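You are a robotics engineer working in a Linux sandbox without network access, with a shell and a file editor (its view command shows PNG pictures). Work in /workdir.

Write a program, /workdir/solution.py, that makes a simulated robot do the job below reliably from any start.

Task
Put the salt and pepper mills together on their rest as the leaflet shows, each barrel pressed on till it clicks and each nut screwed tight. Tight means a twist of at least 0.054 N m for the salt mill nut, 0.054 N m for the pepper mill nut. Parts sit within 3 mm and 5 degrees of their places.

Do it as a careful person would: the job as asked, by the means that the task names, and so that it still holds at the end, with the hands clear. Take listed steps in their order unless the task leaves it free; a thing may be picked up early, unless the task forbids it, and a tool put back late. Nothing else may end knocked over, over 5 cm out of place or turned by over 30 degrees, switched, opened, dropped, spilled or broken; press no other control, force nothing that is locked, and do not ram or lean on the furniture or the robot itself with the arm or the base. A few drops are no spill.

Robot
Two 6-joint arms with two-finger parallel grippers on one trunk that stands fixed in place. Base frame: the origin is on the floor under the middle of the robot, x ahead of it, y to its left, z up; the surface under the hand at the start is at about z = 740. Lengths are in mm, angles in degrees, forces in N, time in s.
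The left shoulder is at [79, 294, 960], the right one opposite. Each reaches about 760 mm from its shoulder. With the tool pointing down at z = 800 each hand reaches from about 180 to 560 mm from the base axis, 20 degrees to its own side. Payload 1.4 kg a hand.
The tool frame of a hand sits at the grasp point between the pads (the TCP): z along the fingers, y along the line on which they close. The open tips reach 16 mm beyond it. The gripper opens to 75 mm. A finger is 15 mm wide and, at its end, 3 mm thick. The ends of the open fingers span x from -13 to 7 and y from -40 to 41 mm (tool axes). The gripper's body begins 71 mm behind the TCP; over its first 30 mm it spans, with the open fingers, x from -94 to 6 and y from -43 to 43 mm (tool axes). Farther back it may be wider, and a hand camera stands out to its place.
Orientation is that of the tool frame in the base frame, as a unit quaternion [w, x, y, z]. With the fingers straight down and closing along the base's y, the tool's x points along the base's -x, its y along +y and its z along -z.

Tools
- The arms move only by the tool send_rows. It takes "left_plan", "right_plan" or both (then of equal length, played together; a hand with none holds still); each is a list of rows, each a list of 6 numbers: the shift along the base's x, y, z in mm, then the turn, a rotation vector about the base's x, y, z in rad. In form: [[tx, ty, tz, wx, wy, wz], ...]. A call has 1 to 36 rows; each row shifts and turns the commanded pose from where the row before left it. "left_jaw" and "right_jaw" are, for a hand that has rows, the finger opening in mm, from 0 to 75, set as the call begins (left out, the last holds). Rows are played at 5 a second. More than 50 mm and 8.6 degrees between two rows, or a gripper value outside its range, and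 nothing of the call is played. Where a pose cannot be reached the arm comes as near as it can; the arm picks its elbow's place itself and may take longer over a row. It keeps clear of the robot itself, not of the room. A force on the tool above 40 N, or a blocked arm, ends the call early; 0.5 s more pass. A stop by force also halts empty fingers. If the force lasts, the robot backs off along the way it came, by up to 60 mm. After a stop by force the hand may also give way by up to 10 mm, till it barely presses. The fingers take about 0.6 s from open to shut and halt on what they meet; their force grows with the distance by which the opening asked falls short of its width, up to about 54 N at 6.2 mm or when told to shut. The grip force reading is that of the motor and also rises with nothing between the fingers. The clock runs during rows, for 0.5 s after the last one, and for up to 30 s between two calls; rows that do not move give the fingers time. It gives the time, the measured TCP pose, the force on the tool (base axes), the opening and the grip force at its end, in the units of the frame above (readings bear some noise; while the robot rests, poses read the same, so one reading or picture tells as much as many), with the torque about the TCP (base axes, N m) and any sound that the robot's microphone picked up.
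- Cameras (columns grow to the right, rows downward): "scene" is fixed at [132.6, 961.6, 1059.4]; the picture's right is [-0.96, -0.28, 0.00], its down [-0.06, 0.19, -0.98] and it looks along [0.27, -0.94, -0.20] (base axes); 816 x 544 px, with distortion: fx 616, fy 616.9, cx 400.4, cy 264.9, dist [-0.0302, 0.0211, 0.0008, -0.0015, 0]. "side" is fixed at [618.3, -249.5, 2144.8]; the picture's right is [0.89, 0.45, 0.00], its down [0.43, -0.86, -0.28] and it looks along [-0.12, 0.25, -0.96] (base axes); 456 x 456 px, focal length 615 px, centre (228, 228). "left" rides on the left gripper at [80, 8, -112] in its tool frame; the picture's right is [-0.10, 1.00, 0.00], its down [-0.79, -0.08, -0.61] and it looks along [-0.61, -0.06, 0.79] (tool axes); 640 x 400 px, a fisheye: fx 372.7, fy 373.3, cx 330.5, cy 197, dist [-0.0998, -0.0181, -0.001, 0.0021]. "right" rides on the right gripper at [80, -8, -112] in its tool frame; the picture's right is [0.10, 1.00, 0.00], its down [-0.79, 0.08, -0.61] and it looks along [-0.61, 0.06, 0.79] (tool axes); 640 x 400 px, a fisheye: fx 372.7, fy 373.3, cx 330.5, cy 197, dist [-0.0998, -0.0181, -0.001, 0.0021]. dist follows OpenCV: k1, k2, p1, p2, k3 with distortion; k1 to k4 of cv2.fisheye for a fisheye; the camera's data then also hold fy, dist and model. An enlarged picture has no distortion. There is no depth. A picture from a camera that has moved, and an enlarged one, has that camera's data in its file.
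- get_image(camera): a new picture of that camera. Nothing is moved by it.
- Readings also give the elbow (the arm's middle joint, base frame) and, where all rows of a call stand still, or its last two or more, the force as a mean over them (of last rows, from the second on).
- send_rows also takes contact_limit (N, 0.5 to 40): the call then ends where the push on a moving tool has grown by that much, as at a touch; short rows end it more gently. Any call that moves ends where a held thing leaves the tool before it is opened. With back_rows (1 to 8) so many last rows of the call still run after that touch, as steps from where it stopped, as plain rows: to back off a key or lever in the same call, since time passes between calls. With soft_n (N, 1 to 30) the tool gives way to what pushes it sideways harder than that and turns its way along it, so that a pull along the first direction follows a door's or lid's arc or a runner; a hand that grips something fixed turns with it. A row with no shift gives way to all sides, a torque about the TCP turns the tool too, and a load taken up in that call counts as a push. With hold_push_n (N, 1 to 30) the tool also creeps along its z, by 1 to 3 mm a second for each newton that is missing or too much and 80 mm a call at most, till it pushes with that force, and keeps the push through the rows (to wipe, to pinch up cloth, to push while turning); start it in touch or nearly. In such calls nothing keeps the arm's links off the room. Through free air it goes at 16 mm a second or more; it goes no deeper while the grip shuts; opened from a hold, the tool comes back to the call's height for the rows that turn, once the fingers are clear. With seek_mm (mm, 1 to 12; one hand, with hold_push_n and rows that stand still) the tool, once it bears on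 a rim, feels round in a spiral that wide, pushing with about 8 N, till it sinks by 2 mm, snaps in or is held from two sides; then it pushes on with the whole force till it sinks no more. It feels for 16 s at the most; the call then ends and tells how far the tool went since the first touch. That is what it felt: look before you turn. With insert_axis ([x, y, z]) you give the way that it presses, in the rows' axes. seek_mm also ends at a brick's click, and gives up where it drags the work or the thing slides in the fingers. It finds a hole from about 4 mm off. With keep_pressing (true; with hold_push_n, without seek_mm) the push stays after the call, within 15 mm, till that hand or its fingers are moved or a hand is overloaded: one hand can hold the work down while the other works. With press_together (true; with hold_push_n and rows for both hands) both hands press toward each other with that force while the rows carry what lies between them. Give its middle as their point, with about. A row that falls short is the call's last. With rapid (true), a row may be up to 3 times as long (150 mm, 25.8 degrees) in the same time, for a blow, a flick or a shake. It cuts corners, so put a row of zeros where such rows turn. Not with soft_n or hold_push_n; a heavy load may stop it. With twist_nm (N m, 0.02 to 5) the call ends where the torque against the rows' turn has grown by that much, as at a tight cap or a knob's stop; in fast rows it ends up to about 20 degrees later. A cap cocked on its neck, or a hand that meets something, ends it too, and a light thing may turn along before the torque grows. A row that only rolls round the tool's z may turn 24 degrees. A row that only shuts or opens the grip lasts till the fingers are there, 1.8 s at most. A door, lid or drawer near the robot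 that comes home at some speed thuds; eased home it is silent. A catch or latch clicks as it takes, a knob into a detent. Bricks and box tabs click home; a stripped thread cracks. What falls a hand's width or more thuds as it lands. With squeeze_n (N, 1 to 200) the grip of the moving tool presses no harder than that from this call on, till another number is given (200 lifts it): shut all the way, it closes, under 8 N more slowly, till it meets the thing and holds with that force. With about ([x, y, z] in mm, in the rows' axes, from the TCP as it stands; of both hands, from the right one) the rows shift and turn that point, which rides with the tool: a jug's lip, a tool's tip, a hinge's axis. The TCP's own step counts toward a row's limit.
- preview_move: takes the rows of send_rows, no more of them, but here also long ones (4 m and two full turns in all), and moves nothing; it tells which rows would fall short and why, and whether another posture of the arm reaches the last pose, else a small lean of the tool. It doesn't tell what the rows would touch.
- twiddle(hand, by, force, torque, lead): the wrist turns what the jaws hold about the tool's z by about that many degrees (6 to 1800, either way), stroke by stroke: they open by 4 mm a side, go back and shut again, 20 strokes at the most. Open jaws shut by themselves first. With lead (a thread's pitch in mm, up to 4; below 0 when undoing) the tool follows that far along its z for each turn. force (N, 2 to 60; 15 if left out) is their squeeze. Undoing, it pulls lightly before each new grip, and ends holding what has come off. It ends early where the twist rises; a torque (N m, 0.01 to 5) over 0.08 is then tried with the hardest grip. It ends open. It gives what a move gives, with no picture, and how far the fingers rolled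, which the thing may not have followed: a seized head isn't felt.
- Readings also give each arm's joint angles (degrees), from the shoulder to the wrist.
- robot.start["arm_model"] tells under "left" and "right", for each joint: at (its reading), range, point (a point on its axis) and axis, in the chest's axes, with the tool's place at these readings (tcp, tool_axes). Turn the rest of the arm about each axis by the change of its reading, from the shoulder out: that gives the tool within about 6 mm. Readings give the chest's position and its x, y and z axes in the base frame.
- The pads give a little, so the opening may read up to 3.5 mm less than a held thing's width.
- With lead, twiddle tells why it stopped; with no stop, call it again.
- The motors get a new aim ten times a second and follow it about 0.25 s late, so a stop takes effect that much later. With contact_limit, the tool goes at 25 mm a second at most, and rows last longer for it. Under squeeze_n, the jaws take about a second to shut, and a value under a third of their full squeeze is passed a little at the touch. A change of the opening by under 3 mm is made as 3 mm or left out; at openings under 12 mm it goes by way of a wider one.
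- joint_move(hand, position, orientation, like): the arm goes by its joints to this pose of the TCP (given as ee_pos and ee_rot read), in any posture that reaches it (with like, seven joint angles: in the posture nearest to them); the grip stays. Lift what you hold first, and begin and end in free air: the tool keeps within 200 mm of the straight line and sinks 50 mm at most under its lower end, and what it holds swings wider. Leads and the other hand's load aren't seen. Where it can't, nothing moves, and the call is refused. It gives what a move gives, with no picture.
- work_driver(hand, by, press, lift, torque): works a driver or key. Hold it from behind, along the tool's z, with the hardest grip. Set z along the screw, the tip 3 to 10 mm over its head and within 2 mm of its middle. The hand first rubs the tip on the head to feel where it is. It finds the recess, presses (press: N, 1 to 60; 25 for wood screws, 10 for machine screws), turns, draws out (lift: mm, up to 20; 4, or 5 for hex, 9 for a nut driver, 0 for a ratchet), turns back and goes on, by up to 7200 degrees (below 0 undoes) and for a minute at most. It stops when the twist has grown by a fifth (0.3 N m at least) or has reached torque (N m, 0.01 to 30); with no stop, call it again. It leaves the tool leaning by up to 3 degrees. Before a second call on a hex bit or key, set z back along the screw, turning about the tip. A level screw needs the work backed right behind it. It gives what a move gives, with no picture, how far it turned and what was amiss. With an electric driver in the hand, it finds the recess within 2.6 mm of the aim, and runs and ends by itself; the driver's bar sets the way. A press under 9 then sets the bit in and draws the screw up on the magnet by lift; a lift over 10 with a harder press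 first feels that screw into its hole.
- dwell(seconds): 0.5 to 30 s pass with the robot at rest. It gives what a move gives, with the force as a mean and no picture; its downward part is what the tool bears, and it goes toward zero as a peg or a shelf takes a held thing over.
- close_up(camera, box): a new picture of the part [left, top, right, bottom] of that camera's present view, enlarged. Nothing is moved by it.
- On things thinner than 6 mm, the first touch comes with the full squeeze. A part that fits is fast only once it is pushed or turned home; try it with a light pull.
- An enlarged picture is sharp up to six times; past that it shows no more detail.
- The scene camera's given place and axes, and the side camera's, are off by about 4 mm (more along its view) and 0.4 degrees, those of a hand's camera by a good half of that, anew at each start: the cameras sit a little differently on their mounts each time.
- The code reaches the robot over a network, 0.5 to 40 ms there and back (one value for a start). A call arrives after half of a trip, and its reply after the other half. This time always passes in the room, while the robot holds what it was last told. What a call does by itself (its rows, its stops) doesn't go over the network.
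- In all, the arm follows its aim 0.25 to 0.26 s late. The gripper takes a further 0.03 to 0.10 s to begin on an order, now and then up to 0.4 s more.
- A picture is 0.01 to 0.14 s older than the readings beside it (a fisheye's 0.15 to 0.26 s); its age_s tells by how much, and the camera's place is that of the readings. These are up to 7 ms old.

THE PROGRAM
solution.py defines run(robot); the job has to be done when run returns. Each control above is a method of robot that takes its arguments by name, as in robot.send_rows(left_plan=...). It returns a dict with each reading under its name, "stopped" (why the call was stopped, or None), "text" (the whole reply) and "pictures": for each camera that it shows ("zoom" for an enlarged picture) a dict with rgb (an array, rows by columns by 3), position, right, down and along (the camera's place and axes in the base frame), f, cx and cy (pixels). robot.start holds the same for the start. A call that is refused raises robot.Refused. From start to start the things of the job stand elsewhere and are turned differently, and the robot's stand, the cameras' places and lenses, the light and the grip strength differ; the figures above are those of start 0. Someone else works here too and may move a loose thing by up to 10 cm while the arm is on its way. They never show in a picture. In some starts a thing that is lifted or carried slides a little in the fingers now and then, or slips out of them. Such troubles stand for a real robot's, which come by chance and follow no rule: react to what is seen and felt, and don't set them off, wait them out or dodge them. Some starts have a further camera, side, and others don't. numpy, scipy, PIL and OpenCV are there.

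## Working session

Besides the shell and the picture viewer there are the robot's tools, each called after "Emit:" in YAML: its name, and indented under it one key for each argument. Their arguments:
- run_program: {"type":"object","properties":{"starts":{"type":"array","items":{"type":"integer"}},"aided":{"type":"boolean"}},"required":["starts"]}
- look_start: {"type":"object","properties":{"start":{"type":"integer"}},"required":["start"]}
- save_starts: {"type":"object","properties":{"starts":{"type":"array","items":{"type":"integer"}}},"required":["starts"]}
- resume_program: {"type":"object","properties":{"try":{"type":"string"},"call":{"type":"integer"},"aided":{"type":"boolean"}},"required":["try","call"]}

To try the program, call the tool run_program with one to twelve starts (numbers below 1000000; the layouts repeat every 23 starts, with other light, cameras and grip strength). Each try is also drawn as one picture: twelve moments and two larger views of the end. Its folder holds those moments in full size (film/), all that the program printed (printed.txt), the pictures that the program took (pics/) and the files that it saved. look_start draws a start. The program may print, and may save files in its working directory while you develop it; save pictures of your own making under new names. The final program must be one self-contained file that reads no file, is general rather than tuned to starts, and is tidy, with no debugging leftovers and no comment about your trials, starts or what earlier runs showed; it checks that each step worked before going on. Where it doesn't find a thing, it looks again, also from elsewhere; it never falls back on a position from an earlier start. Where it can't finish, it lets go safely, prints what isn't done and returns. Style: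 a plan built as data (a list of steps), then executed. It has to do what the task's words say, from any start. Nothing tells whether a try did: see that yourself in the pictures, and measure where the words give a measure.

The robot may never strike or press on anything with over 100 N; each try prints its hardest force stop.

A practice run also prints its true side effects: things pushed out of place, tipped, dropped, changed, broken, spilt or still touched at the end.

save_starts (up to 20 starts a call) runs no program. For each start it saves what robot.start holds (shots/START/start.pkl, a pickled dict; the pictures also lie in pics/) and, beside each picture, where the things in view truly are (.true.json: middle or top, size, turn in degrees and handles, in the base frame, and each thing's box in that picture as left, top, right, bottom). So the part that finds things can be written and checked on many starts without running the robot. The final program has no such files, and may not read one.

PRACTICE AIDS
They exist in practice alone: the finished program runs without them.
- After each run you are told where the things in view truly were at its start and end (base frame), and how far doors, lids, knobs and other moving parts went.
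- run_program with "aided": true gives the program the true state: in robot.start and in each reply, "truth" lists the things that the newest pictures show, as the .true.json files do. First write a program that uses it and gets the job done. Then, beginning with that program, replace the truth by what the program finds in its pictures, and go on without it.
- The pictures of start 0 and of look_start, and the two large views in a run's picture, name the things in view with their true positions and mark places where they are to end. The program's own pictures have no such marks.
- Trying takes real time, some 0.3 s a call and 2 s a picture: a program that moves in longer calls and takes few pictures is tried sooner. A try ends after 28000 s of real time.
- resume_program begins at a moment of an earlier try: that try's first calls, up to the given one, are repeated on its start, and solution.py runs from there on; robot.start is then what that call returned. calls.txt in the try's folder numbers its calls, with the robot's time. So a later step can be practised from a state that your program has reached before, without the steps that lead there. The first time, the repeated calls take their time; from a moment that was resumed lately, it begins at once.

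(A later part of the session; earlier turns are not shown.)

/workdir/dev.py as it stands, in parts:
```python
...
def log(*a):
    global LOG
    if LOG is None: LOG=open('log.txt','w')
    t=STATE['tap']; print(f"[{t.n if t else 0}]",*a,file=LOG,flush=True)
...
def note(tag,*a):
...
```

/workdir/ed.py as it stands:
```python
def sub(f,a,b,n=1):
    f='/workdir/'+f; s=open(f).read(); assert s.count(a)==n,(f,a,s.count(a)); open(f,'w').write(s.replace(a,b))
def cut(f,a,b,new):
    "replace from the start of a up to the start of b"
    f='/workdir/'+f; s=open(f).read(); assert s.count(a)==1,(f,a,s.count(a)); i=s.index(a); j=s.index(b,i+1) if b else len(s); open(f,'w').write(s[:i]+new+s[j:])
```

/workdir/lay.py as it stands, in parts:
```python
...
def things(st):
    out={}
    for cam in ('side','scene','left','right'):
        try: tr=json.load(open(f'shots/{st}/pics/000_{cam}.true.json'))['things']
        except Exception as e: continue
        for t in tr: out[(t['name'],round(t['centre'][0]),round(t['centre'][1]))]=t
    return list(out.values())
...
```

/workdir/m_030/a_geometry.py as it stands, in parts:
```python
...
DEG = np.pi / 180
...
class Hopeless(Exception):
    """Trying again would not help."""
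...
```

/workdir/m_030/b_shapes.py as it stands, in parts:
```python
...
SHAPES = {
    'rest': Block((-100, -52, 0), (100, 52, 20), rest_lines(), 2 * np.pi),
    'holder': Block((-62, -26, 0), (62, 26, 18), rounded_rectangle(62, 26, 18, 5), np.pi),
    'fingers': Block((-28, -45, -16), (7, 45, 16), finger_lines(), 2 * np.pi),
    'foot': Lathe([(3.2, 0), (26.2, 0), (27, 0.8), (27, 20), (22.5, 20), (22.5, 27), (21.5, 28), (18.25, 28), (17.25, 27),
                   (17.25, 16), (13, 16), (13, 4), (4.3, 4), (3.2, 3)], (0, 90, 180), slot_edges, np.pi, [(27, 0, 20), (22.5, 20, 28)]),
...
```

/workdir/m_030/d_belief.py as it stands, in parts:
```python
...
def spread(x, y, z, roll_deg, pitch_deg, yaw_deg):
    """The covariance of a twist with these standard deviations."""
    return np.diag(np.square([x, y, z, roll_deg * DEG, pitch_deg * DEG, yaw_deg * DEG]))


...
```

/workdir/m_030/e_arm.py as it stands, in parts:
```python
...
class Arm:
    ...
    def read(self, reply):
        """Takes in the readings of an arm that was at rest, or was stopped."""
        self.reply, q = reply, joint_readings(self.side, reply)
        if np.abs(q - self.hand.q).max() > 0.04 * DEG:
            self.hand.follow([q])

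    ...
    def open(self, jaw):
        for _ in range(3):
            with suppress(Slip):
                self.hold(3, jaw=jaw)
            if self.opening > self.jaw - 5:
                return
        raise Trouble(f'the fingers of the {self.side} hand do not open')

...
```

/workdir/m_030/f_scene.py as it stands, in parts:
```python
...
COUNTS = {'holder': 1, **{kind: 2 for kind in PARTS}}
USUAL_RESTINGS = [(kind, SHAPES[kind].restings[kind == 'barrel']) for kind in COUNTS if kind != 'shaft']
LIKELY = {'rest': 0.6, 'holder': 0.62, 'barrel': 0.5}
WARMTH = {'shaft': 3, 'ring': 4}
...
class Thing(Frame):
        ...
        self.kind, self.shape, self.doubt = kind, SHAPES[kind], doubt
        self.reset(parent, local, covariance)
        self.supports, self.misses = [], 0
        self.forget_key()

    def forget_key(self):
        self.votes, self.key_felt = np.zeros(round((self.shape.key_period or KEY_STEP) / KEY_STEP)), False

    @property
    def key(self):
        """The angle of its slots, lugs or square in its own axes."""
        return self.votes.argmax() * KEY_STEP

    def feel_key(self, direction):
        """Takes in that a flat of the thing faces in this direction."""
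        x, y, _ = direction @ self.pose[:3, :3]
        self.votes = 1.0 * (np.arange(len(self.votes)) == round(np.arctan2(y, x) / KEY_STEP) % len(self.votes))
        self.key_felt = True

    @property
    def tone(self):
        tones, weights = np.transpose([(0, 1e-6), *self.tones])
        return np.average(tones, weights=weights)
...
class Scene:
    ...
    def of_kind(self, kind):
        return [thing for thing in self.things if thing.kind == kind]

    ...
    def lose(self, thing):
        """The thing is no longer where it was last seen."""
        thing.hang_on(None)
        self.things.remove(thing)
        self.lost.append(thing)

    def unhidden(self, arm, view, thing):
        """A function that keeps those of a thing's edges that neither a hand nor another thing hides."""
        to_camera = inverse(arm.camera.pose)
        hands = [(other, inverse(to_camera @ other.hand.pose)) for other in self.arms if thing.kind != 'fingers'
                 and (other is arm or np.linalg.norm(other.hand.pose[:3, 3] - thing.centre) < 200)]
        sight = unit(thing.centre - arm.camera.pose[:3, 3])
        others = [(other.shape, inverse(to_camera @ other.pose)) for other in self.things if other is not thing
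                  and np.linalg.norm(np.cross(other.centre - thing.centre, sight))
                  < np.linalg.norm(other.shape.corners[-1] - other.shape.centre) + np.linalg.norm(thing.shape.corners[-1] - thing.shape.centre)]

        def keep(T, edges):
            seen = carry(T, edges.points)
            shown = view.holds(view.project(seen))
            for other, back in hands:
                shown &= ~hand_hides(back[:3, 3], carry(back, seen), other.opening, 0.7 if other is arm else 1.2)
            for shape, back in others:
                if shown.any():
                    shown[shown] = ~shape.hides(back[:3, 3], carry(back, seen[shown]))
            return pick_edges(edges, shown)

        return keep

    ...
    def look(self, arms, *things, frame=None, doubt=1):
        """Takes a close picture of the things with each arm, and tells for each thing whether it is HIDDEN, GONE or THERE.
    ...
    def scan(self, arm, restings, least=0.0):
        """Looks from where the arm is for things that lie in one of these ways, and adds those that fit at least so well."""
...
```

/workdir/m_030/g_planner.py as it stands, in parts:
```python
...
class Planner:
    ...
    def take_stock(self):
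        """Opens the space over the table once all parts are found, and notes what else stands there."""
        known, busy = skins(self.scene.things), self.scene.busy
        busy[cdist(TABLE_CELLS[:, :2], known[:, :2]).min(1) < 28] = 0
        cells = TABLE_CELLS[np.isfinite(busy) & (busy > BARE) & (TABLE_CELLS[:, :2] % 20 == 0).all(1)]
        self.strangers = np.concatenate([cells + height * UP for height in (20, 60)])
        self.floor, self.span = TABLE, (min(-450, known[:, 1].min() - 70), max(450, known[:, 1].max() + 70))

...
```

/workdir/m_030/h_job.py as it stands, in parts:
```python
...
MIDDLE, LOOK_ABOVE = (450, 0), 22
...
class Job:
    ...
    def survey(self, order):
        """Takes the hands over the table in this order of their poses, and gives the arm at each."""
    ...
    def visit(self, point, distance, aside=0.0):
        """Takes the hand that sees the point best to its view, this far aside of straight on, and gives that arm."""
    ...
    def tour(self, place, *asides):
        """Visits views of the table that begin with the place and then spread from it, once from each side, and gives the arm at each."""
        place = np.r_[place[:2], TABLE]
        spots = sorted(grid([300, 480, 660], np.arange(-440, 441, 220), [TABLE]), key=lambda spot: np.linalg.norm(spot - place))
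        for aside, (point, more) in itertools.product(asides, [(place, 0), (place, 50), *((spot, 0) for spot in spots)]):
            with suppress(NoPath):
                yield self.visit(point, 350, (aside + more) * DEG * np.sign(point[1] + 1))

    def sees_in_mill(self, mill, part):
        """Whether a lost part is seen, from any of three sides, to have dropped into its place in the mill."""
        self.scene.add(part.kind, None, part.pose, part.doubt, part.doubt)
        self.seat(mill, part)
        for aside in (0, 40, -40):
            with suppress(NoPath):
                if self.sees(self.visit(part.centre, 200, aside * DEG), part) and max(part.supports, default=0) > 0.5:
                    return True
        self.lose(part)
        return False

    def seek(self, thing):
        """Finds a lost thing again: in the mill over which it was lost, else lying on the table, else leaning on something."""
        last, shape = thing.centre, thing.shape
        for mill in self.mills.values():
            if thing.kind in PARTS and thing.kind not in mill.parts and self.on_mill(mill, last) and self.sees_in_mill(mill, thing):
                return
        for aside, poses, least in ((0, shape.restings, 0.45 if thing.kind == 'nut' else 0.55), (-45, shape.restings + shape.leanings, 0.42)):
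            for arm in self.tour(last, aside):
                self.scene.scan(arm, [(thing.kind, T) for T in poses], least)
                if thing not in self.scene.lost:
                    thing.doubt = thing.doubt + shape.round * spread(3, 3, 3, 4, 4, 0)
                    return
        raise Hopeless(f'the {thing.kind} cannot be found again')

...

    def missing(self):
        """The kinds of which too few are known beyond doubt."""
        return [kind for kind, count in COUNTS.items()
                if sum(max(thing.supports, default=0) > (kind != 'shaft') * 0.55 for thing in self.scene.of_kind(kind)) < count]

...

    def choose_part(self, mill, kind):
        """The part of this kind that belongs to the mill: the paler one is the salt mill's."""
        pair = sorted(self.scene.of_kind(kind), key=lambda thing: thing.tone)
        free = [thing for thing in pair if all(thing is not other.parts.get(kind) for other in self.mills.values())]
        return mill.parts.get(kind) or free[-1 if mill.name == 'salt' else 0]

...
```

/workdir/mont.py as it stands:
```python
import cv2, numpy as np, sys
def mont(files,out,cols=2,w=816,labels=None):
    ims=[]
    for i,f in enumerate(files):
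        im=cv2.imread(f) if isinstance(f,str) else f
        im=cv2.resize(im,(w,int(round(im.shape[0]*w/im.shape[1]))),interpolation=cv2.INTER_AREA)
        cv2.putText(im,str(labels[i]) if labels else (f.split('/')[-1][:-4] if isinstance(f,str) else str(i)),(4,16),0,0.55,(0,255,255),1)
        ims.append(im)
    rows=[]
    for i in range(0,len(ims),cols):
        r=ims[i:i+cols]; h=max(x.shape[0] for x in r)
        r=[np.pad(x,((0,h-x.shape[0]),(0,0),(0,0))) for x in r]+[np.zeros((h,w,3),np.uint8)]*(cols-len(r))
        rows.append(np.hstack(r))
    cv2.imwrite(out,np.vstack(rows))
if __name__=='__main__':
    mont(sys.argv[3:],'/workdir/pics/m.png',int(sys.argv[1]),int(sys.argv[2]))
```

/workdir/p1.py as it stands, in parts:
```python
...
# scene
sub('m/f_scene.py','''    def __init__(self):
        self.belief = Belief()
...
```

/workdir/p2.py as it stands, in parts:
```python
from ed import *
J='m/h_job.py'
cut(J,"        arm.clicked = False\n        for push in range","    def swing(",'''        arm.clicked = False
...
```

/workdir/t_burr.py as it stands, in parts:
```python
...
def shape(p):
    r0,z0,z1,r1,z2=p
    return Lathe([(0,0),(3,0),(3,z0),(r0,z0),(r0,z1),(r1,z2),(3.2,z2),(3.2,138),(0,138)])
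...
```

```bash
cd /workdir && cat lay.py; cat > /tmp/t.py <<'EOF'
import glob,re,numpy as np
from lay import things
rows=[]
for f in sorted(glob.glob('runs/02[2-7]_start*/log.txt')+glob.glob('runs/030_start*/log.txt')):
    st=int(re.findall(r'start(\d+)',f)[0]); T=things(st%23); txt=open(f,errors='ignore').read()
    n=re.findall(r'\[(\d+)\] THING',txt)
    for k,c,s in re.findall(r'THING (\w+) \[([^\]]*)\] key \S+ sup \[([^\]]*)\]',txt):
        c=np.array(c.split(),float); s=np.array(s.split(','),float) if s else np.zeros(0)
        if k in('rest','holder','shaft'): continue
        ok=any(t['name'].endswith(k) and np.hypot(*(np.array(t['centre'][:2])-c[:2]))<18 for t in T)
        rows.append((f[5:-8],k,ok,c,s,n[0]))
print(len(rows))
print('FALSE (or nut)')
for r in rows:
    if not r[2] and (r[1]!='nut' or len(r[4])<3 or np.median(r[4])<.45): print(r[0],r[1],r[3].round(),r[4].tolist())
print('weak TRUE')
for r in rows:
    if r[2] and (len(r[4])<3 or np.median(r[4])<.47 or r[4].max()<.56): print(r[0],r[1],r[3].round(),r[4].tolist())
print({r[0]:r[5] for r in rows})
EOF
python3 - < /tmp/t.py | cut -c1-1500; python3 mont.py 4 400 runs/030_start117/v/0{32,33,40,44,48,69,76,77}.jpg
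```

```text
import json,numpy as np,sys,pickle
sys.path.insert(0,'src')
from k0 import *
def things(st):
    out={}
    for cam in ('side','scene','left','right'):
        try: tr=json.load(open(f'shots/{st}/pics/000_{cam}.true.json'))['things']
        except Exception as e: continue
        for t in tr: out[(t['name'],round(t['centre'][0]),round(t['centre'][1]))]=t
    return list(out.values())
if __name__=='__main__':
  for st in range(23):
    T=things(st); s=''
    for t in sorted(T,key=lambda t:t['name'].split()[-1]):
        c=t['centre']; n=t['name'].split(); nm=(n[0][0] if n[0] in('salt','pepper') else '')+n[-1][:3]
        s+=f" {nm}({c[0]:.0f},{c[1]:.0f}"+(f",{t['yaw']:.0f}" if n[-1] in('rest','barrel') else '')+')'
    print(st,len(T),s)
876
FALSE (or nut)
022_start0 barrel [794. 212. 766.] [0.55, 0.44, 0.11, 0.11]
022_start0 nut [297. 166. 749.] [0.64]
022_start13 barrel [706. -17. 766.] [0.51, 0.51, 0.36, 0.14, 0.13, 0.15, 0.14, 0.13, 0.15, 0.25]
022_start13 head [ 484. -127.  766.] [0.42]
022_start13 head [715. 193. 766.] [0.51]
022_start13 head [487. -12. 766.] [0.49, 0.4]
022_start13 nut [815. 112. 749.] [0.53, 0.3, 0.37, 0.02, 0.01, 0.01, 0.01, 0.01, 0.02]
022_start18 nut [798. 200. 749.] [0.45, 0.19, 0.43, 0.08]
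022_start19 nut [396. 152. 749.] [0.67, 0.65]
022_start19 nut [797. 205. 749.] [0.45, 0.16, 0.37, 0.08, 0.01]
022_start2 nut [452. 358. 749.] [0.61, 0.57]
022_start3 nut [790. 199. 749.] [0.47, 0.18, 0.45, 0.06]
022_start4 nut [819.  99. 749.] [0.49, 0.26, 0.27, 0.06, 0.02, 0.0, 0.01, 0.02]
022_start4 nut [602. 527. 749.] [0.44]
022_start5 nut [822. 289. 749.] [0.47]
022_start7 nut [820. 165. 749.] [0.53, 0.29, 0.33, 0.1]
022_start7 nut [799. 130. 749.] [0.43, 0.06, 0.02]
022_start8 nut [835. 329. 749.] [0.56, 0.3]
022_start8 nut [307. 307. 749.] [0.63]
022_start9 nut [817. 299. 749.] [0.41, 0.25, 0.4]
022_start9 nut [566. 471. 749.] [0.6, 0.64]
023_start11 head [493. 132. 766.] [0.43, 0.06, 0.21, 0.09, 0.04]
023_start11 head [ 474. -349.  765.] [0.42, 0.65, 0.09, 0.07, 0.22, 0.05, 0.05, 0.06]
023_start11 nut [792. 186. 749.] [0.43, 0.08, 0.07, 0.06, 0.33, 0.08, 0.02]
023_start11 nut [835. 249. 749.] [0.43, 0.02, 0.03, 0.11, 0.15]
023_start12 nut [355. 123. 749.] [0.68, 0.66]
023_start12 nut [801. 196. 749.] [0.44, 0.18, 0.48, 0.05]
023_start14 nut [801. 199. 749.] [0.44, 0.16, 0.47, 0.09]
023_start15 nut [496. 476. 749.] [0.67, 0.6]
023_start15 nut [835. 386. 749.] [0.59, 0.22]
023_start15 nut [808. 295. 749.] [0.54, 0.38]
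023_start17 nut [387. 110. 749.] [0.61, 0.64]
023_start20 nut [814. 298. 749.] [0.35, 0.34, 0.43]
023_start21 nut [821. 195. 749.] [0.41]
023_start21 nut [843. 297. 749.] [0.79]
023_start21 nut [844. 334. 749.] [0.66]
023_start6 nut [812. 228. 749.] [0.5, 0.33, 0.08, 0.01, 0.02]
023_start6 nut [442. 281. 749.] [0.68, 0.63]
026_start23 barrel [792. 212. 766.] [0.58, 0.41, 0.12, 0.11]
026_start23 nut [297. 165. 749.] [0.62]
026_start25 nut [453. 357. 749.] [0.62, 0.62]
026_start26 nut [788. 201. 749.] [0.44, 0.17, 0.45, 0.06]
026_start27 nut [817.  97. 749.] [0.53, 0.27, 0.37, 0.07, 0.01, 0.02, 0.03]
026_start27 nut [794. 118. 750.] [0.49, 0.02, 0.01]
026_start30 nut [802. 132. 749.] [0.46, 0.2, 0.46, 0.12, 0.04]
026_start30 nut [819. 166. 749.] [0.54, 0.33, 0.03]
026_start31 nut [839. 324. 749.] [0.54]
026_start31 nut [839. 360. 749.] [0.66]
026_start32 nut [567. 470. 749.] [0.61]
026_start32 nut [814. 297. 749.] [0.56, 0.39]
026_start36 nut [815. 110. 749.] [0.52, 0.28, 0.35, 0.02, 0.03]
026_start42 nut [397. 151. 749.] [0.67, 0.65]
026_start44 nut [817. 224. 749.] [0.53, 0.46, 0.06, 0.03, 0.02]
027_start52 nut [451. 284. 749.] [0.68, 0.62]
027_start57 nut [283.  54. 749.] [0.65, 0.61]
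027_start58 nut [351. 119. 749.] [0.64, 0.65]
027_start61 nut [497. 478. 749.] [0.64, 0.57]
027_start62 nut [ 309. -126.  749.] [0.63]
027_start63 nut [387. 111. 749.] [0.67, 0.67]
030_start115 barrel [720. 458. 766.] [0.41]
030_start115 nut [297. 166. 749.] [0.58]
030_start117 foot [719. 108. 766.] [0.49, 0.29, 0.14, 0.21, 0.24]
030_start117 head [474.  28. 766.] [0.45, 0.18, 0.1]
030_start117 head [480. 121. 766.] [0.51, 0.1, 0.19, 0.07, 0.43, 0.08, 0.02]
030_start117 head [459.  -9. 766.] [0.43]
030_start117 head [717. 258. 767.] [0.51, 0.35]
030_start117 head [780. 263. 766.] [0.56]
030_start117 head [493. 537. 765.] [0.34]
030_start123 nut [306. 306. 749.] [0.64]
030_start124 nut [566. 471. 749.] [0.56, 0.57]
030_start133 head [322. -33. 766.] [0.42]
030_start133 head [415. -26. 766.] [0.45]
030_start134 barrel [709. 240. 766.] [0.46]
030_start134 nut [398. 151. 749.] [0.65, 0.68]
weak TRUE
022_start0 barrel [ 454. -215.  766.] [0.8, 0.82]
022_start0 foot [570. 401. 754.] [0.66, 0.6]
022_start0 head [248. 239. 758.] [0.73, 0.72]
022_start0 nut [ 374. -106.  749.] [0.62, 0.62]
022_start0 ring [470. 176. 751.] [0.84, 0.82]
022_start13 foot [266. 173. 754.] [0.71, 0.6]
022_start13 foot [ 367. -239.  754.] [0.57, 0.44, 0.37, 0.42, 0.47, 0.54]
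022_start18 collar [280.  73. 750.] [0.77]
022_start18 foot [454. 292. 754.] [0.57, 0.5]
022_start18 sleeve [352.  83. 751.] [0.87, 0.71]
022_start19 barrel [ 754. -178.  766.] [0.72, 0.59]
022_start19 barrel [345. 322. 766.] [0.92]
022_start19 foot [ 308. -151.  754.] [0.72]
022_start19 head [295.  25. 758.] [0.74, 0.72]
022_start19 nut [364.  10. 749.] [0.63, 0.58]
022_start19 ring [316. -61. 751.] [0.75, 0.66]
022_start19 sleeve [301. 144. 751.] [0.87]
022_start2 ring [ 368. -336.  751.] [0.73, 0.71]
022_start2 ring [405. 300. 751.] [0.83, 0.73]
022_start2 sleeve [ 456. -216.  751.] [0.88, 0.68]
022_start3 barrel [ 458. -319.  766.] [0.81, 0.7]
022_start3 head [430. 130. 758.] [0.84, 0.98]
022_start3 head [417. 332. 758.] [0.7, 0.71]
022_start3 ring [317. 208. 751.] [0.79, 0.83]
022_start5 barrel [548. 302. 766.] [0.93, 0.87]
022_start5 collar [ 447. -304.  750.] [0.8, 0.68]
022_start5 collar [346. 391. 750.] [0.83]
022_start5 foot [ 459. -156.  754.] [0.62, 0.5]
022_start5 head [368. 196. 758.] [0.88, 0.94]
022_start5 nut [ 390. -208.  749.] [0.59, 0.65]
022_start5 ring [341.  87. 751.] [0.69, 0.76]
022_start5 ring [462. 302. 751.] [0.88, 0.85]
022_start7 barrel [423. 170. 766.] [0.94, 0.94]
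022_start7 foot [462. 304. 754.] [0.6, 0.48]
022_start7 foot [ 366. -373.  754.] [0.66, 0.51]
022_start7 nut [ 380. -138.  749.] [0.61, 0.54]
022_start7 ring [212. 158. 751.] [0.77]
022_start7 ring [ 303. -212.  751.] [0.73, 0.79]
022_start7 sleeve [272. 226. 751.] [0.87, 0.59]
022_start8 collar [415. 212. 750.] [0.86, 0.66]
022_start8 foot [267. -24. 754.] [0.7, 0.54]
022_start8 foot [294. 452. 754.] [0.72]
022_start8 head [408. 295. 758.] [0.92, 0.95]
022_start8 nut [ 345. -177.  749.] [0.58, 0.62]
022_start8 ring [328. 131. 751.] [0.7]
022_start9 barrel [ 433. -275.  766.] [0.85]
022_start9 collar [ 405. -196.  750.] [0.81, 0.65]
022_start9 collar [427. 279. 750.] [0.84, 0.67]
022_start9 foot [272. -94. 754.] [0.74]
022_start9 foot [338. 233. 754.] [0.63, 0.45]
022_start9 head [394.  99. 758.] [0.92, 0.97]
022_start9 ring [409. 203. 751.] [0.78]
022_start9 sleeve [382. 354. 751.] [0.87, 0.66]
023_start1 collar [ 437. -139.  750.] [0.82, 0.74]
023_start1 collar [420. 431. 750.] [0.9, 0.68]
023_start1 foot [357. -88. 754.] [0.65, 0.57]
023_start1 head [453. 186. 758.] [0.51, 0.61]
023_start1 ring [302.  15. 751.] [0.74, 0.65]
023_start1 sleeve [452. 107. 751.] [0.84, 0.64]
023_start11 foot [454. 277. 754.] [0.42, 0.43, 0.43, 0.37, 0.39, 0.38]
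023_start11 head [475. 370. 758.] [0.49, 0.42, 0.46, 0.37, 0.41, 0.49, 0.45, 0.43, 0.4]
023_start12 collar [443. 133. 750.] [0.82, 0.73]
023_start12 collar [ 413. -248.  750.] [0.84, 0.71]
023_start12 foot [457. 308. 754.] [0.66, 0.52]
023_start12 foot [ 337. -125.  754.] [0.69]
023_start12 head [304. 251. 758.] [0.69, 0.75]
023_start12 nut [436. -92. 749.] [0.62, 0.54]
023_start12 sleeve [334. 187. 751.] [0.88, 0.67]
023_start14 barrel [ 455. -274.  766.] [0.71, 0.57]
023_start14 collar [421. 388. 750.] [0.84, 0.75]
023_start14 foot [ 385. -114.  754.] [0.57, 0.52]
023_start14 head [477. 220. 758.] [0.84, 0.94]
023_start14 ring [ 351. -286.  751.] [0.69, 0.63]
023_start15 foot [329. 183. 754.] [0.67]
023_start15 head [327.  86. 758.] [0.91]
023_start15 head [276. 400. 758.] [0.63]
023_start15 nut [ 353. -189.  749.] [0.59]
023_start15 ring [230. -72. 751.] [0.73]
023_start15 ring [392. 361. 751.] [0.83, 0.74]
023_start16 collar [ 390. -536.  750.] [0.67]
023_start17 barrel [ 484. -325.  766.] [0.76, 0.77]
023_start17 foot [353. 376. 754.] [0.65]
023_start17 head [458. 368. 758.] [0.93, 0.96]
023_start17 nut [ 418. -178.  749.] [0.61, 0.48]
023_start20 barrel [496. 392. 766.] [0.82, 0.76]
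023_start20 foot [278. 338. 754.] [0.63]
023_start20 head [355. 210. 758.] [0.84]
023_start20 nut [ 379. -105.  749.] [0.58, 0.52]
023_start20 ring [270. 224. 751.] [0.69, 0.82]
023_start20 ring [ 459. -280.  751.] [0.75, 0.65]
023_start21 nut [ 683. -240.  749.] [0.46, 0.49, 0.49, 0.46, 0.45, 0.53]
023_start22 foot [ 387. -113.  754.] [0.6, 0.55]
023_start22 head [438. 231. 758.] [0.76, 0.61]
023_start22 nut [ 408. -258.  749.] [0.59, 0.65]
023_start6 barrel [337. 109. 766.] [0.94]
023_start6 collar [ 377. -302.  750.] [0.73, 0.7]
023_start6 foot [294. -31. 754.] [0.68, 0.48]
023_start6 head [259. 243. 758.] [0.9, 0.97]
023_start6 ring [ 461. -378.  751.] [0.77, 0.64]
026_start23 barrel [ 454. -215.  766.] [0.75, 0.73]
026_start23 collar [ 748. -197.  750.] [0.69]
026_start23 head [249. 238. 758.] [0.63, 0.64]
026_start23 nut [ 374. -105.  749.] [0.63, 0.51]
026_start23 ring [470. 175. 751.] [0.83, 0.77]
026_start25 foot [333. 210. 754.] [0.63, 0.44]
026_start25 ring [ 368. -337.  751.] [0.73, 0.71]
026_start25 ring [405. 298. 751.] [0.84, 0.74]
026_start25 sleeve [ 456. -217.  751.] [0.9, 0.72]
026_start26 barrel [ 458. -319.  766.] [0.76, 0.53]
026_start26 head [429. 130. 758.] [0.83, 0.97]
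026_start26 head [416. 333. 758.] [0.8, 0.69]
026_start26 ring [316. 209. 751.] [0.71, 0.77]
026_start28 collar [ 447. -304.  750.] [0.79, 0.53]
026_start28 collar [348. 391. 750.] [0.82]
026_start28 foot [ 458. -156.  754.] [0.63, 0.5]
026_start28 nut [ 389. -208.  749.] [0.59, 0.57]
026_start28 ring [340.  87. 751.] [0.7, 0.81]
026_start28 ring [462. 302. 751.] [0.87, 0.85]
026_start30 barrel [425. 170. 766.] [0.94, 0.95]
026_start30 foot [464. 305. 754.] [0.62, 0.52]
026_start30 foot [ 368. -372.  754.] [0.74, 0.54]
026_start30 head [ 517. -210.  758.] [0.53, 0.74]
026_start30 nut [ 382. -138.  749.] [0.63, 0.53]
026_start30 ring [214. 158. 751.] [0.88]
026_start30 ring [ 306. -212.  751.] [0.73, 0.77]
026_start30 sleeve [274. 226. 751.] [0.9, 0.66]
026_start31 collar [415. 210. 750.] [0.87, 0.67]
026_start31 foot [267. -24. 754.] [0.7, 0.54]
026_start31 foot [297. 452. 754.] [0.72]
026_start31 head [410. 294. 758.] [0.92, 0.96]
026_start31 ring [328. 130. 751.] [0.71]
026_start32 barrel [ 432. -276.  766.] [0.84, 0.83]
026_start32 collar [ 406. -197.  750.] [0.86, 0.8]
026_start32 foot [273. -95. 754.] [0.79]
026_start32 foot [339. 232. 754.] [0.66, 0.47]
026_start32 head [395.  98. 758.] [0.93, 0.98]
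026_start32 ring [408. 202. 751.] [0.82]
026_start32 sleeve [382. 353. 751.] [0.89, 0.69]
026_start36 foot [267. 175. 754.] [0.6]
026_start36 foot [ 365. -239.  754.] [0.65, 0.66]
026_start36 nut [ 429. -350.  749.] [0.56, 0.56]
026_start36 ring [ 466. -455.  751.] [0.74, 0.65]
026_start36 sleeve [459. 147. 751.] [0.83, 0.65]
026_start41 collar [279.  74. 750.] [0.79]
026_start41 collar [ 400. -297.  750.] [0.73, 0.7]
026_start41 foot [454. 292. 754.] [0.67, 0.54]
026_start41 sleeve [351.  84. 751.] [0.89, 0.69]
026_start42 barrel [ 753. -179.  766.] [0.69]
026_start42 barrel [346. 322. 766.] [0.9]
026_start42 foot [ 307. -152.  754.] [0.67]
026_start42 head [295.  24. 758.] [0.65, 0.71]
026_start42 ring [316. -62. 751.] [0.76]
026_start42 sleeve [301. 143. 751.] [0.87]
026_start44 foot [342. 112. 754.] [0.64, 0.55]
026_start44 foot [385. 288. 754.] [0.6, 0.45, 0.42]
026_start44 head [309. 205. 758.] [0.66, 0.48]
026_start44 head [ 348. -136.  758.] [0.87, 0.95]
026_start44 ring [473. 408. 751.] [0.78, 0.75]
026_start44 ring [ 466. -171.  751.] [0.75, 0.75]
026_start44 sleeve [ 374. -265.  751.] [0.84, 0.72]
027_start26 barrel [ 459. -320.  766.] [0.76, 0.56]
027_start26 head [429. 130. 758.] [0.84, 0.97]
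027_start26 head [415. 333. 758.] [0.62, 0.63]
027_start26 ring [316. 209. 751.] [0.72, 0.76]
027_start26 sleeve [480. 213. 751.] [0.85, 0.23, 0.4]
027_start47 collar [416. 430. 750.] [0.88, 0.77]
027_start47 collar [ 431. -140.  750.] [0.82, 0.73]
027_start47 foot [350. -89. 754.] [0.63, 0.52]
027_start47 head [447. 185. 758.] [0.62, 0.7]
027_start47 ring [296.  14. 751.] [0.72, 0.75]
027_start47 sleeve [446. 106. 751.] [0.87, 0.74]
027_start52 barrel [347. 111. 766.] [0.95, 0.94]
027_start52 collar [ 389. -299.  750.] [0.8, 0.75]
027_start52 foot [306. -29. 754.] [0.66, 0.56]
027_start52 head [268. 246. 758.] [0.9, 0.95]
027_start52 ring [ 474. -374.  751.] [0.77, 0.72]
027_start56 barrel [383. 217. 766.] [0.88, 0.84]
027_start56 foot [ 466. -457.  754.] [0.64]
027_start56 nut [ 382. -341.  749.] [0.5, 0.56]
027_start56 sleeve [ 601. -522.  751.] [0.91, 0.74]
027_start57 collar [449. -90. 750.] [0.8, 0.72]
027_start57 collar [400.  -8. 750.] [0.82, 0.73]
027_start57 foot [ 486. -377.  754.] [0.66, 0.59]
027_start57 foot [453. 278. 754.] [0.62, 0.5]
027_start57 head [475. 371. 758.] [0.78, 0.72]
027_start57 nut [ 412. -220.  749.] [0.56, 0.53]
027_start57 sleeve [425. 113. 751.] [0.88, 0.72]
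027_start58 collar [439. 129. 750.] [0.79, 0.73]
027_start58 collar [ 408. -252.  750.] [0.83, 0.7]
027_start58 foot [452. 304. 754.] [0.65, 0.51]
027_start58 foot [ 332. -129.  754.] [0.56]
027_start58 head [299. 247. 758.] [0.64, 0.68]
027_start58 nut [431. -96. 749.] [0.6, 0.51]
027_start58 sleeve [329. 184. 751.] [0.87, 0.6]
027_start60 barrel [ 455. -275.  766.] [0.78, 0.68]
027_start60 collar [420. 387. 750.] [0.83, 0.68]
027_start60 foot [ 384. -116.  754.] [0.68, 0.58]
027_start60 foot [350. 252. 754.] [0.67, 0.41, 0.42]
027_start60 head [477. 219. 758.] [0.83, 0.94]
027_start60 ring [ 352. -288.  751.] [0.7, 0.77]
027_start61 foot [328. 185. 754.] [0.64, 0.39]
027_start61 head [327.  87. 758.] [0.89]
027_start61 head [277. 402. 758.] [0.68]
027_start61 nut [ 354. -188.  749.] [0.6]
027_start61 ring [231. -72. 751.] [0.73]
027_start61 ring [392. 362. 751.] [0.77, 0.64]
027_start62 barrel [ 449. -428.  766.] [0.8, 0.56]
027_start62 collar [ 390. -535.  750.] [0.8]
027_start62 foot [267.  72. 754.] [0.7]
027_start62 foot [ 262. -267.  754.] [0.63, 0.44]
027_start62 nut [ 312. -209.  749.] [0.57]
027_start62 ring [352. 221. 751.] [0.86]
027_start62 sleeve [ 610. -306.  751.] [0.81]
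027_start63 barrel [ 483. -325.  766.] [0.71, 0.81]
027_start63 foot [352. 377. 754.] [0.66]
027_start63 head [458. 369. 758.] [0.92, 0.95]
027_start66 barrel [497. 392. 766.] [0.84, 0.73]
027_start66 foot [280. 337. 754.] [0.73]
027_start66 head [357. 210. 758.] [0.88]
027_start66 nut [ 379. -104.  749.] [0.58, 0.52]
027_start66 ring [271. 223. 751.] [0.78, 0.82]
027_start66 ring [ 461. -279.  751.] [0.75, 0.65]
027_start66 sleeve [374. 282. 751.] [0.91, 0.68]
027_start68 foot [ 387. -113.  754.] [0.56, 0.48]
027_start68 head [438. 230. 758.] [0.73, 0.69]
027_start68 nut [ 407. -258.  749.] [0.57, 0.57]
030_start115 barrel [ 453. -214.  766.] [0.74, 0.75]
030_start115 collar [ 747. -197.  750.] [0.63]
030_start115 foot [570. 402. 754.] [0.6, 0.45, 0.45, 0.43]
030_start115 head [248. 239. 758.] [0.58, 0.64]
030_start115 nut [ 374. -105.  749.] [0.62, 0.58]
030_start115 ring [470. 176. 751.] [0.81, 0.74]
030_start117 foot [332. 212. 754.] [0.58, 0.41, 0.44, 0.43, 0.4]
030_start117 foot [606. 195. 754.] [0.52, 0.49, 0.53, 0.53, 0.53, 0.53, 0.52, 0.55]
030_start117 head [547. 350. 758.] [0.51, 0.42, 0.41, 0.39, 0.48, 0.38, 0.6, 0.49]
030_start118 barrel [ 458. -321.  766.] [0.81, 0.74]
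030_start118 head [428. 129. 758.] [0.83, 0.98]
030_start118 head [414. 332. 758.] [0.72, 0.7]
030_start118 ring [314. 207. 751.] [0.78, 0.75]
030_start119 foot [ 412. -307.  754.] [0.69, 0.51]
030_start119 head [443. 190. 758.] [0.61, 0.69]
030_start119 nut [ 424. -418.  749.] [0.6, 0.52]
030_start119 ring [ 308. -115.  751.] [0.73]
030_start119 sleeve [ 404. -205.  751.] [0.86, 0.73]
030_start120 collar [ 445. -305.  750.] [0.74, 0.63]
030_start120 collar [348. 391. 750.] [0.83]
030_start120 foot [ 458. -156.  754.] [0.64, 0.54]
030_start120 nut [ 389. -208.  749.] [0.6]
030_start120 ring [341.  87. 751.] [0.72, 0.72]
030_start120 ring [463. 302. 751.] [0.87, 0.76]
030_start122 barrel [425. 170. 766.] [0.94, 0.95]
030_start122 foot [464. 304. 754.] [0.64, 0.53]
030_start122 foot [ 367. -373.  754.] [0.59, 0.52]
030_start122 head [ 515. -210.  758.] [0.59, 0.69]
030_start122 nut [ 381. -138.  749.] [0.63, 0.55]
030_start122 ring [214. 158. 751.] [0.87]
030_start122 ring [ 305. -212.  751.] [0.75, 0.76]
030_start122 sleeve [274. 226. 751.] [0.9, 0.7]
030_start123 collar [413. 210. 750.] [0.88, 0.69]
030_start123 foot [265. -25. 754.] [0.75, 0.56]
030_start123 foot [293. 452. 754.] [0.69]
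030_start123 head [406. 294. 758.] [0.91, 0.97]
030_start123 nut [ 342. -179.  749.] [0.58, 0.64]
030_start123 ring [326. 130. 751.] [0.66]
030_start124 barrel [ 432. -274.  766.] [0.77]
030_start124 collar [ 405. -196.  750.] [0.85]
030_start124 collar [428. 279. 750.] [0.82, 0.69]
030_start124 foot [273. -94. 754.] [0.75]
030_start124 foot [338. 233. 754.] [0.61, 0.42]
030_start124 head [395.  99. 758.] [0.93, 0.97]
030_start124 head [617. 260. 758.] [0.55, 0.61, 0.45, 0.44, 0.4]
030_start124 nut [679.  -5. 749.] [0.55, 0.54, 0.54, 0.33, 0.38, 0.35]
030_start124 ring [408. 203. 751.] [0.77]
030_start124 sleeve [383. 354. 751.] [0.86, 0.64]
030_start128 foot [267. 173. 754.] [0.64, 0.41]
030_start133 collar [279.  74. 750.] [0.8]
030_start133 foot [453. 292. 754.] [0.63, 0.52]
030_start134 barrel [346. 322. 766.] [0.9]
030_start134 foot [ 309. -152.  754.] [0.75]
030_start134 head [297.  25. 758.] [0.77, 0.75]
030_start134 ring [318. -62. 751.] [0.76]
030_start134 sleeve [302. 143. 751.] [0.88]
030_start137 foot [ 387. -112.  754.] [0.56, 0.48]
030_start137 head [437. 231. 758.] [0.66, 0.61]
030_start137 nut [ 407. -257.  749.] [0.58, 0.52]
{'022_start0': '95', '022_start13': '140', '022_start18': '83', '022_start19': '90', '022_start2': '82', '022_start3': '83', '022_start4': '96', '022_start5': '89', '022_start7': '85', '022_start8': '85', '022_start9': '91', '023_start1': '80', '023_start10': '146', '023_start11': '165', '023_start12': '83', '023_start14': '88', '023_start15': '87', '023_start16': '174', '023_start17': '89', '023_start20': '83', '023_start21': '136', '023_start22': '83', '023_start6': '89', '026_start23': '90', '026_start25': '84', '026_start26': '81', '026_start27': '108', '026_start28': '94', '026_start30': '91', '026_start31': '89', '026_start32':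 '93', '026_start36': '87', '026_start41': '88', '026_start42': '89', '026_start44': '82', '027_start26': '76', '027_start47': '76', '027_start52': '88', '027_start56': '86', '027_start57': '83', '027_start58': '79', '027_start60': '82', '027_start61': '80', '027_start62': '85', '027_start63': '86', '027_start66': '87', '027_start68': '80', '030_start115': '82', '030_start117': '159', '030_start118': '78', '030_start119': '80', '030_start120': '86', '030_start122': '86', '030_start123': '80', '030_start124': '91', '030_start128': '103', '030_start133': '85', '030_start134': '83', '030_start137': '81'}
```

View /workdir/pics/m.png

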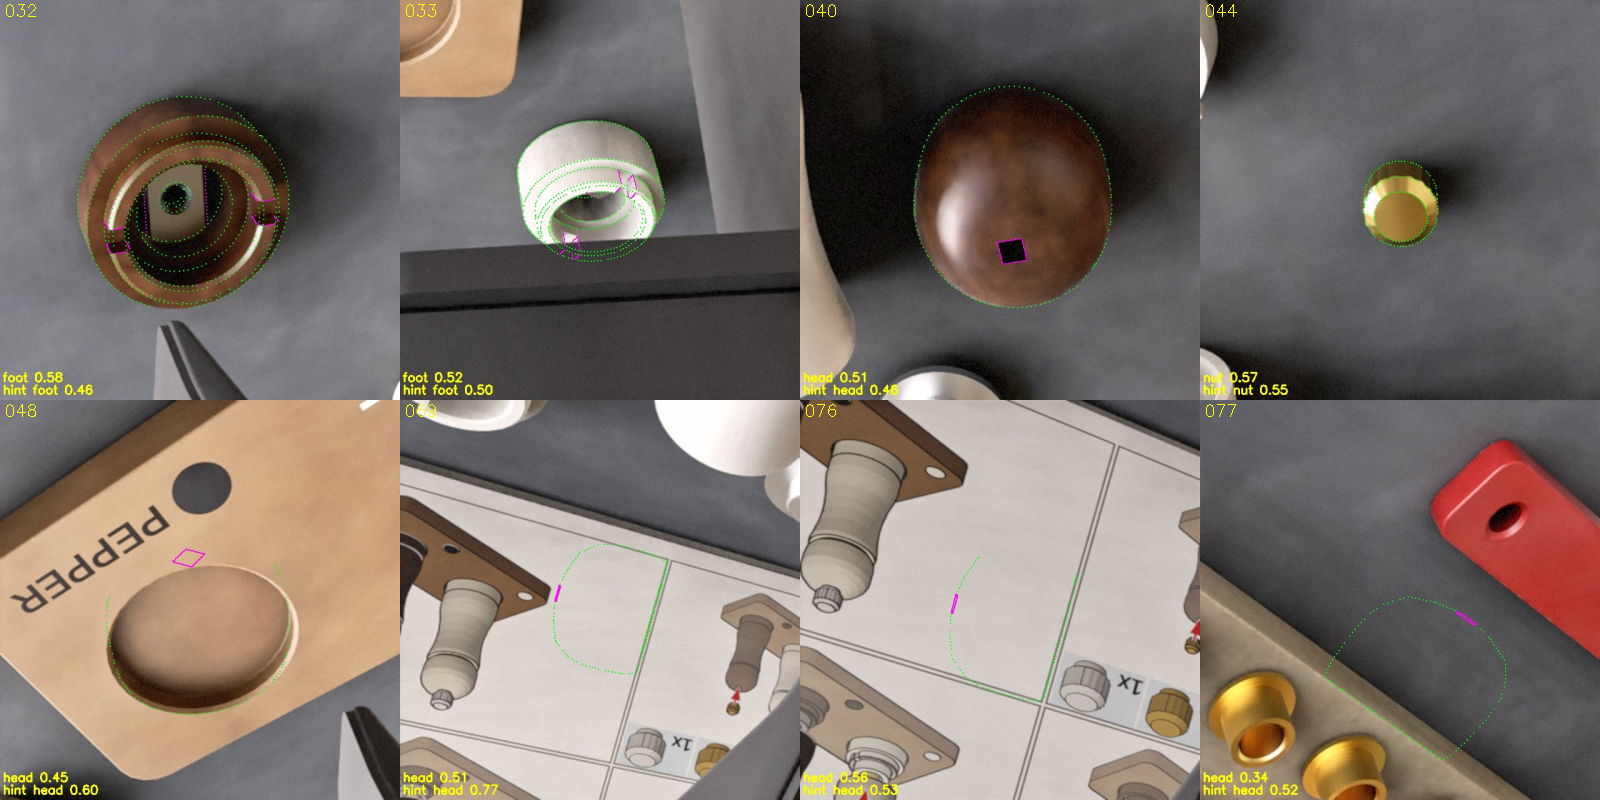

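```bash
cd /workdir && cat > /tmp/e4.py <<'EOF'
from ed import *
sub('m/f_scene.py','''    @property
    def keyed_pose(self):''','''    @property
    def trust(self):
        """How well most pictures bear the thing out; a single one counts for less."""
        return np.median([*self.supports, 0.2])

    @property
    def keyed_pose(self):''')
sub('m/f_scene.py','''LIKELY = {''','''ALL_RESTINGS = [(kind, resting) for kind in COUNTS for resting in SHAPES[kind].restings]
LIKELY = {''')
sub('m/f_scene.py','''    def unhidden(self, arm, view, thing):''','''    def dismiss(self, thing):
        """What was taken for a thing is something else."""
        self.things.remove(thing)
        self.decoys.append(thing)

    def unhidden(self, arm, view, thing):''')
sub('m/h_job.py','''    def sees_in_mill(self, mill, part):''','''    def is_real(self, thing):
        """Looks from more sides at a thing that few pictures bear out; a print or a chance edge does not pass."""
        for aside in (-40, 40, 0):
            if thing.trust < 0.45 and len(thing.supports) < 4:
                with suppress(NoPath):
                    self.scene.look([self.visit(thing.centre, 280, aside * DEG)], thing, doubt=0)
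        return thing.trust > 0.32

    def sees_in_mill(self, mill, part):''')
sub('m/h_job.py','''                if thing not in self.scene.lost:
                    thing.doubt = thing.doubt + shape.round * spread(3, 3, 3, 4, 4, 0)
                    return
''','''                if thing in self.scene.things and aside and not self.is_real(thing):
                    self.lose(thing)
                if thing in self.scene.things:
                    thing.doubt = thing.doubt + shape.round * spread(3, 3, 3, 4, 4, 0)
                    return
''')
cut('m/h_job.py','    def missing(self):','    def choose_part(self, mill, kind):','''    def sift(self):
        """Dismisses the finds that are not real, and gives the kinds of which too few are left."""
        for thing in [thing for thing in self.scene.things if thing.kind in COUNTS and thing.parent is None]:
            if not self.is_real(thing):
                self.scene.dismiss(thing)
        return [kind for kind, count in COUNTS.items() if len(self.scene.of_kind(kind)) < count]

    def find_parts(self):
        for arm in self.survey(lambda arm, _: arm.parked):
            self.scene.scan(arm, USUAL_RESTINGS)
        missing = self.sift()
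        for aside, restings in ((0, USUAL_RESTINGS), (-45, ALL_RESTINGS)):
            for arm in self.tour(MIDDLE, aside) if missing else []:
                self.scene.scan(arm, [(kind, resting) for kind, resting in restings if kind in missing])
                missing = self.sift()
                if not missing:
                    break
        note('things', self)
        if missing:
            raise Hopeless(f'a {missing[0]} is not found')
        for kind, count in COUNTS.items():
            for thing in sorted(self.scene.of_kind(kind), key=lambda thing: -thing.trust)[count:]:
                self.scene.dismiss(thing)
        self.planner.take_stock()
        self.scene.sorting = False

''')
EOF
python3 - < /tmp/e4.py; for s in 120 137 124; do echo "== $s"; grep -a -B14 -A3 "collar is not between" runs/030_start$s/log.txt | cut -c1-190; done
```

```text
== 120
[634] press 16 [-2.7  0.8 -9.1] [-0.1  1.   0.2] [ -2.8   0.8  11.7 -60.  -30.    0. ] lag 53.0 [0. 0.]
[635] press 18 [-2.2  0.3 -9.5] [-0.   1.4  0.1] [ -2.2   1.   14.1 -30.  -60.  -30. ] lag 62.0 [ 1.3 -0.4]
[636] press 20 [ -2.   -0.1 -10.2] [-0.1  1.4  0.1] [  1.   -1.   17.4 -30.   40.   10. ] lag 70.0 [ 2.  -0.5]
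[637] !! send_rows None heard: snap
[637] press 22 [ -4.4   1.2 -14.6] [0.4 2.2 0.1] [ -0.3  -1.2  16.5  70.   40.  -10. ] lag 73.0 [ 2.5 -0.4]
[638] press 24 [ -3.6   0.9 -15.4] [0.6 2.4 0.2] [  0.2   0.1  18.5 100.  110.  -10. ] lag 80.0 [ 5.5 -1.3]
[642] v219 l see rest 0.87 s4 n108 d[ 1.2 -0.7  0.2 -0.1  0. ] 
[642] v219 l see barrel 0.69 s5 n301 d[-0.7  0.7  0.1  0.4  0.4] 
[642] SEATED pepper barrel [ 0.8  0.4 -0.1] tilt 0.2 TRUE 
[642] ===== 15 fit the salt mill's collar clock 1014 real 1503 cpu 126
[642] PLAN collar at [ 446.6 -305.8  749.5] right pitch 45 bearing 0 pick 0.5 total 1.0
[645] v220 r see collar 0.63 s3 n244 d[ 0.7  0.4 -0.9 -0.4 -0.2] 
[647] v221 r see collar 0.64 s3 n242 d[ 0.8  0.  -0.7 -0.4 -0.3] 
[651] grip collar 0.0 off [3.5 0.2 0.4]  force [-0.1 -0.3  0.2] pads on part [-2.2  0.2 17.2]
[651] TROUBLE the collar is not between the fingers
[656] v222 r see nut 0.58 s2 n170 d[ 1.4 -0.2  0.6  0.  -0.7] 
[657] v223 inspect collar 0.68 at [ 465.1 -305.1] -> [('collar', 0.73, 8.9), ('collar', 0.73, 8.9)]
[657] v223 r see collar 0.73 s2 n261 d[ 0.  -0.1  1.3 -0.5 -0. ] 
== 137
[599] press 12 [ 0.8 -0.3 -3.6] [-0.1  0.2 -0.2] [  0.    0.   10.9 -10.  -20.   10. ] lag 34.0 [0. 0.]
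[600] press 14 [ 0.9 -0.2 -4.2] [-0.   0.1 -0.1] [  0.   -0.4  13.6 -40.  -20.   20. ] lag 40.0 [0. 0.]
[601] press 16 [ 0.9  0.2 -5.2] [-0.   0.2 -0.1] [ -0.6  -0.3  15.9 -40.    0.  -10. ] lag 44.0 [0. 0.]
[602] !! send_rows None heard: snap
[602] press 18 [ 1.6 -0.1 -8.8] [-0.1  0.1 -0.1] [  1.6  -2.   15.2  30.  130.  -20. ] lag 47.0 [0. 0.]
[603] press 20 [ 1.4 -0.1 -9.1] [-0.1  0.1 -0.1] [  1.4  -0.8  17.6  10.    0.  -20. ] lag 53.0 [-0.1  0. ]
[607] v222 l see rest 0.77 s6 n225 d[ 0.1 -0.  -0.4 -0.3  0. ] 
[607] v222 l see barrel 0.71 s8 n302 d[ 0.7 -0.8  0.4  0.3  0.2] 
[607] SEATED pepper barrel [-0.  -1.3  0.7] tilt 0.2 TRUE 
[607] ===== 15 fit the salt mill's collar clock 896 real 1358 cpu 106
[607] PLAN collar at [ 528.2 -177.7  749.6] right pitch 42 bearing 10 pick 0.4 total 0.8
[610] v223 r see collar 0.68 s1 n236 d[-0.7 -0.3 -0.1  0.   0. ] 
[612] v224 r see collar 0.65 s0 n242 d[-0.  -0.2  0.1  0.  -0.2] 
[618] grip collar 0.3 off [ 1.2 -0.7  0.7]  force [-0.4 -0.3  0.3] pads on part [-0.3 -0.7 18.7]
[618] TROUBLE the collar is not between the fingers
[623] v225 r see holder 0.96 s4 n163 d[-0.1 -0.   0.9  0.2 -0.3] 
[623] v225 r see collar 0.54 s3 n179 d[-0.   0.3  0.8  0.5 -0.3] 
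[624] v226 inspect collar 0.63 at [ 559.1 -174.4] -> [('collar', 0.76, 9.4), ('collar', 0.76, 9.3), ('collar', 0.43, 3.4)]
[624] v226 r see collar 0.75 s0 n253 d[-0.  -0.   0.5 -0.1  0.1] 
[624] PLAN collar at [ 559.4 -174.6  749.5] right pitch 36 bearing 50 pick 0.5 total 1.1
[626] v227 r see collar 0.72 s2 n239 d[-0.8 -1.1  0.3  0.1  0. ] 
[628] v228 r see collar 0.66 s2 n235 d[-0.2 -0.9  0.1  0.2 -0.1] 
[631] grip collar 0.0 off [ 2.5 -1.6  1.9]  force [-0.1 -0.1 -0.1] pads on part [ 0.7 -1.7 17. ]
[631] TROUBLE the collar is not between the fingers
[636] v229 r see holder 0.96 s3 n163 d[-0.1 -0.2  0.8  0.1 -0.3] 
[637] v230 inspect collar 0.62 at [ 572.3 -159.4] -> [('collar', 0.76, 9.3), ('collar', 0.75, 9.2), ('collar', 0.41, 3.0)]
[637] v230 r see collar 0.75 s0 n267 d[ 0.  -0.   0.5 -0.1  0.1] 
== 124
[697] SEATED pepper barrel [ 0.  -0.1 -0.1] tilt 0.2 TRUE 
[697] ===== 15 fit the salt mill's collar clock 1024 real 1454 cpu 123
[697] PLAN collar at [ 405.  -196.   749.5] left pitch 36 bearing 310 pick 0.2 total 0.4
[699] v238 l see collar 0.69 s2 n239 d[-0.3  1.1  0.2 -0.2 -0.1] 
[701] v239 l see collar 0.65 s1 n238 d[-0.1  0.3  0.6 -0.3 -0.1] 
[709] grip collar 22.3 off [-0.5  0.3 -0.5]  force [-0.2  0.1 -0.1] pads on part [ 0.3  0.1 20.7]
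[710] !! send_rows stopped in row 8 (left hand): the held thing left the tool; the commanded pose is now the measured one stopped in row 8 (left hand): the held thing left the tool; the comm
[710] TROUBLE the left arm was stopped: stopped in row 8 (left hand): the held thing left the tool; the commanded pose is now the measured one
[716] v240 inspect collar 0.61 at [ 403.6 -185.8] -> [('collar', 0.77, 9.2), ('collar', 0.75, 9.0), ('collar', 0.39, 2.6)]
[716] v240 l see collar 0.74 s1 n250 d[-0.   0.1  0.9 -0.2 -0.1] 
[716] PLAN collar at [ 404.1 -186.9  749.5] left pitch 36 bearing 270 pick 0.7 total 0.9
[718] v241 l see collar 0.77 s1 n228 d[-0.3  1.1  0.  -0.3  0.2] 
[720] v242 l see collar 0.67 s1 n233 d[ 0.2 -0.   0.4 -0.3  0.1] 
[723] grip collar 0.0 off [ 2.3 -0.9  2.7]  force [ 0.9 -1.4 -0.1] pads on part [-0.9  0.3 16.5]
[723] TROUBLE the collar is not between the fingers
[730] v243 inspect collar 0.55 at [ 402.  -213.5] -> [('collar', 0.78, 9.7), ('collar', 0.76, 9.4), ('collar', 0.42, 3.3)]
[730] v243 l see collar 0.77 s1 n263 d[-0.   0.   1.1 -0.2 -0.1] 
[730] PLAN collar at [ 401.8 -213.2  749.5] left pitch 42 bearing 340 pick 1.3 total 1.7
```

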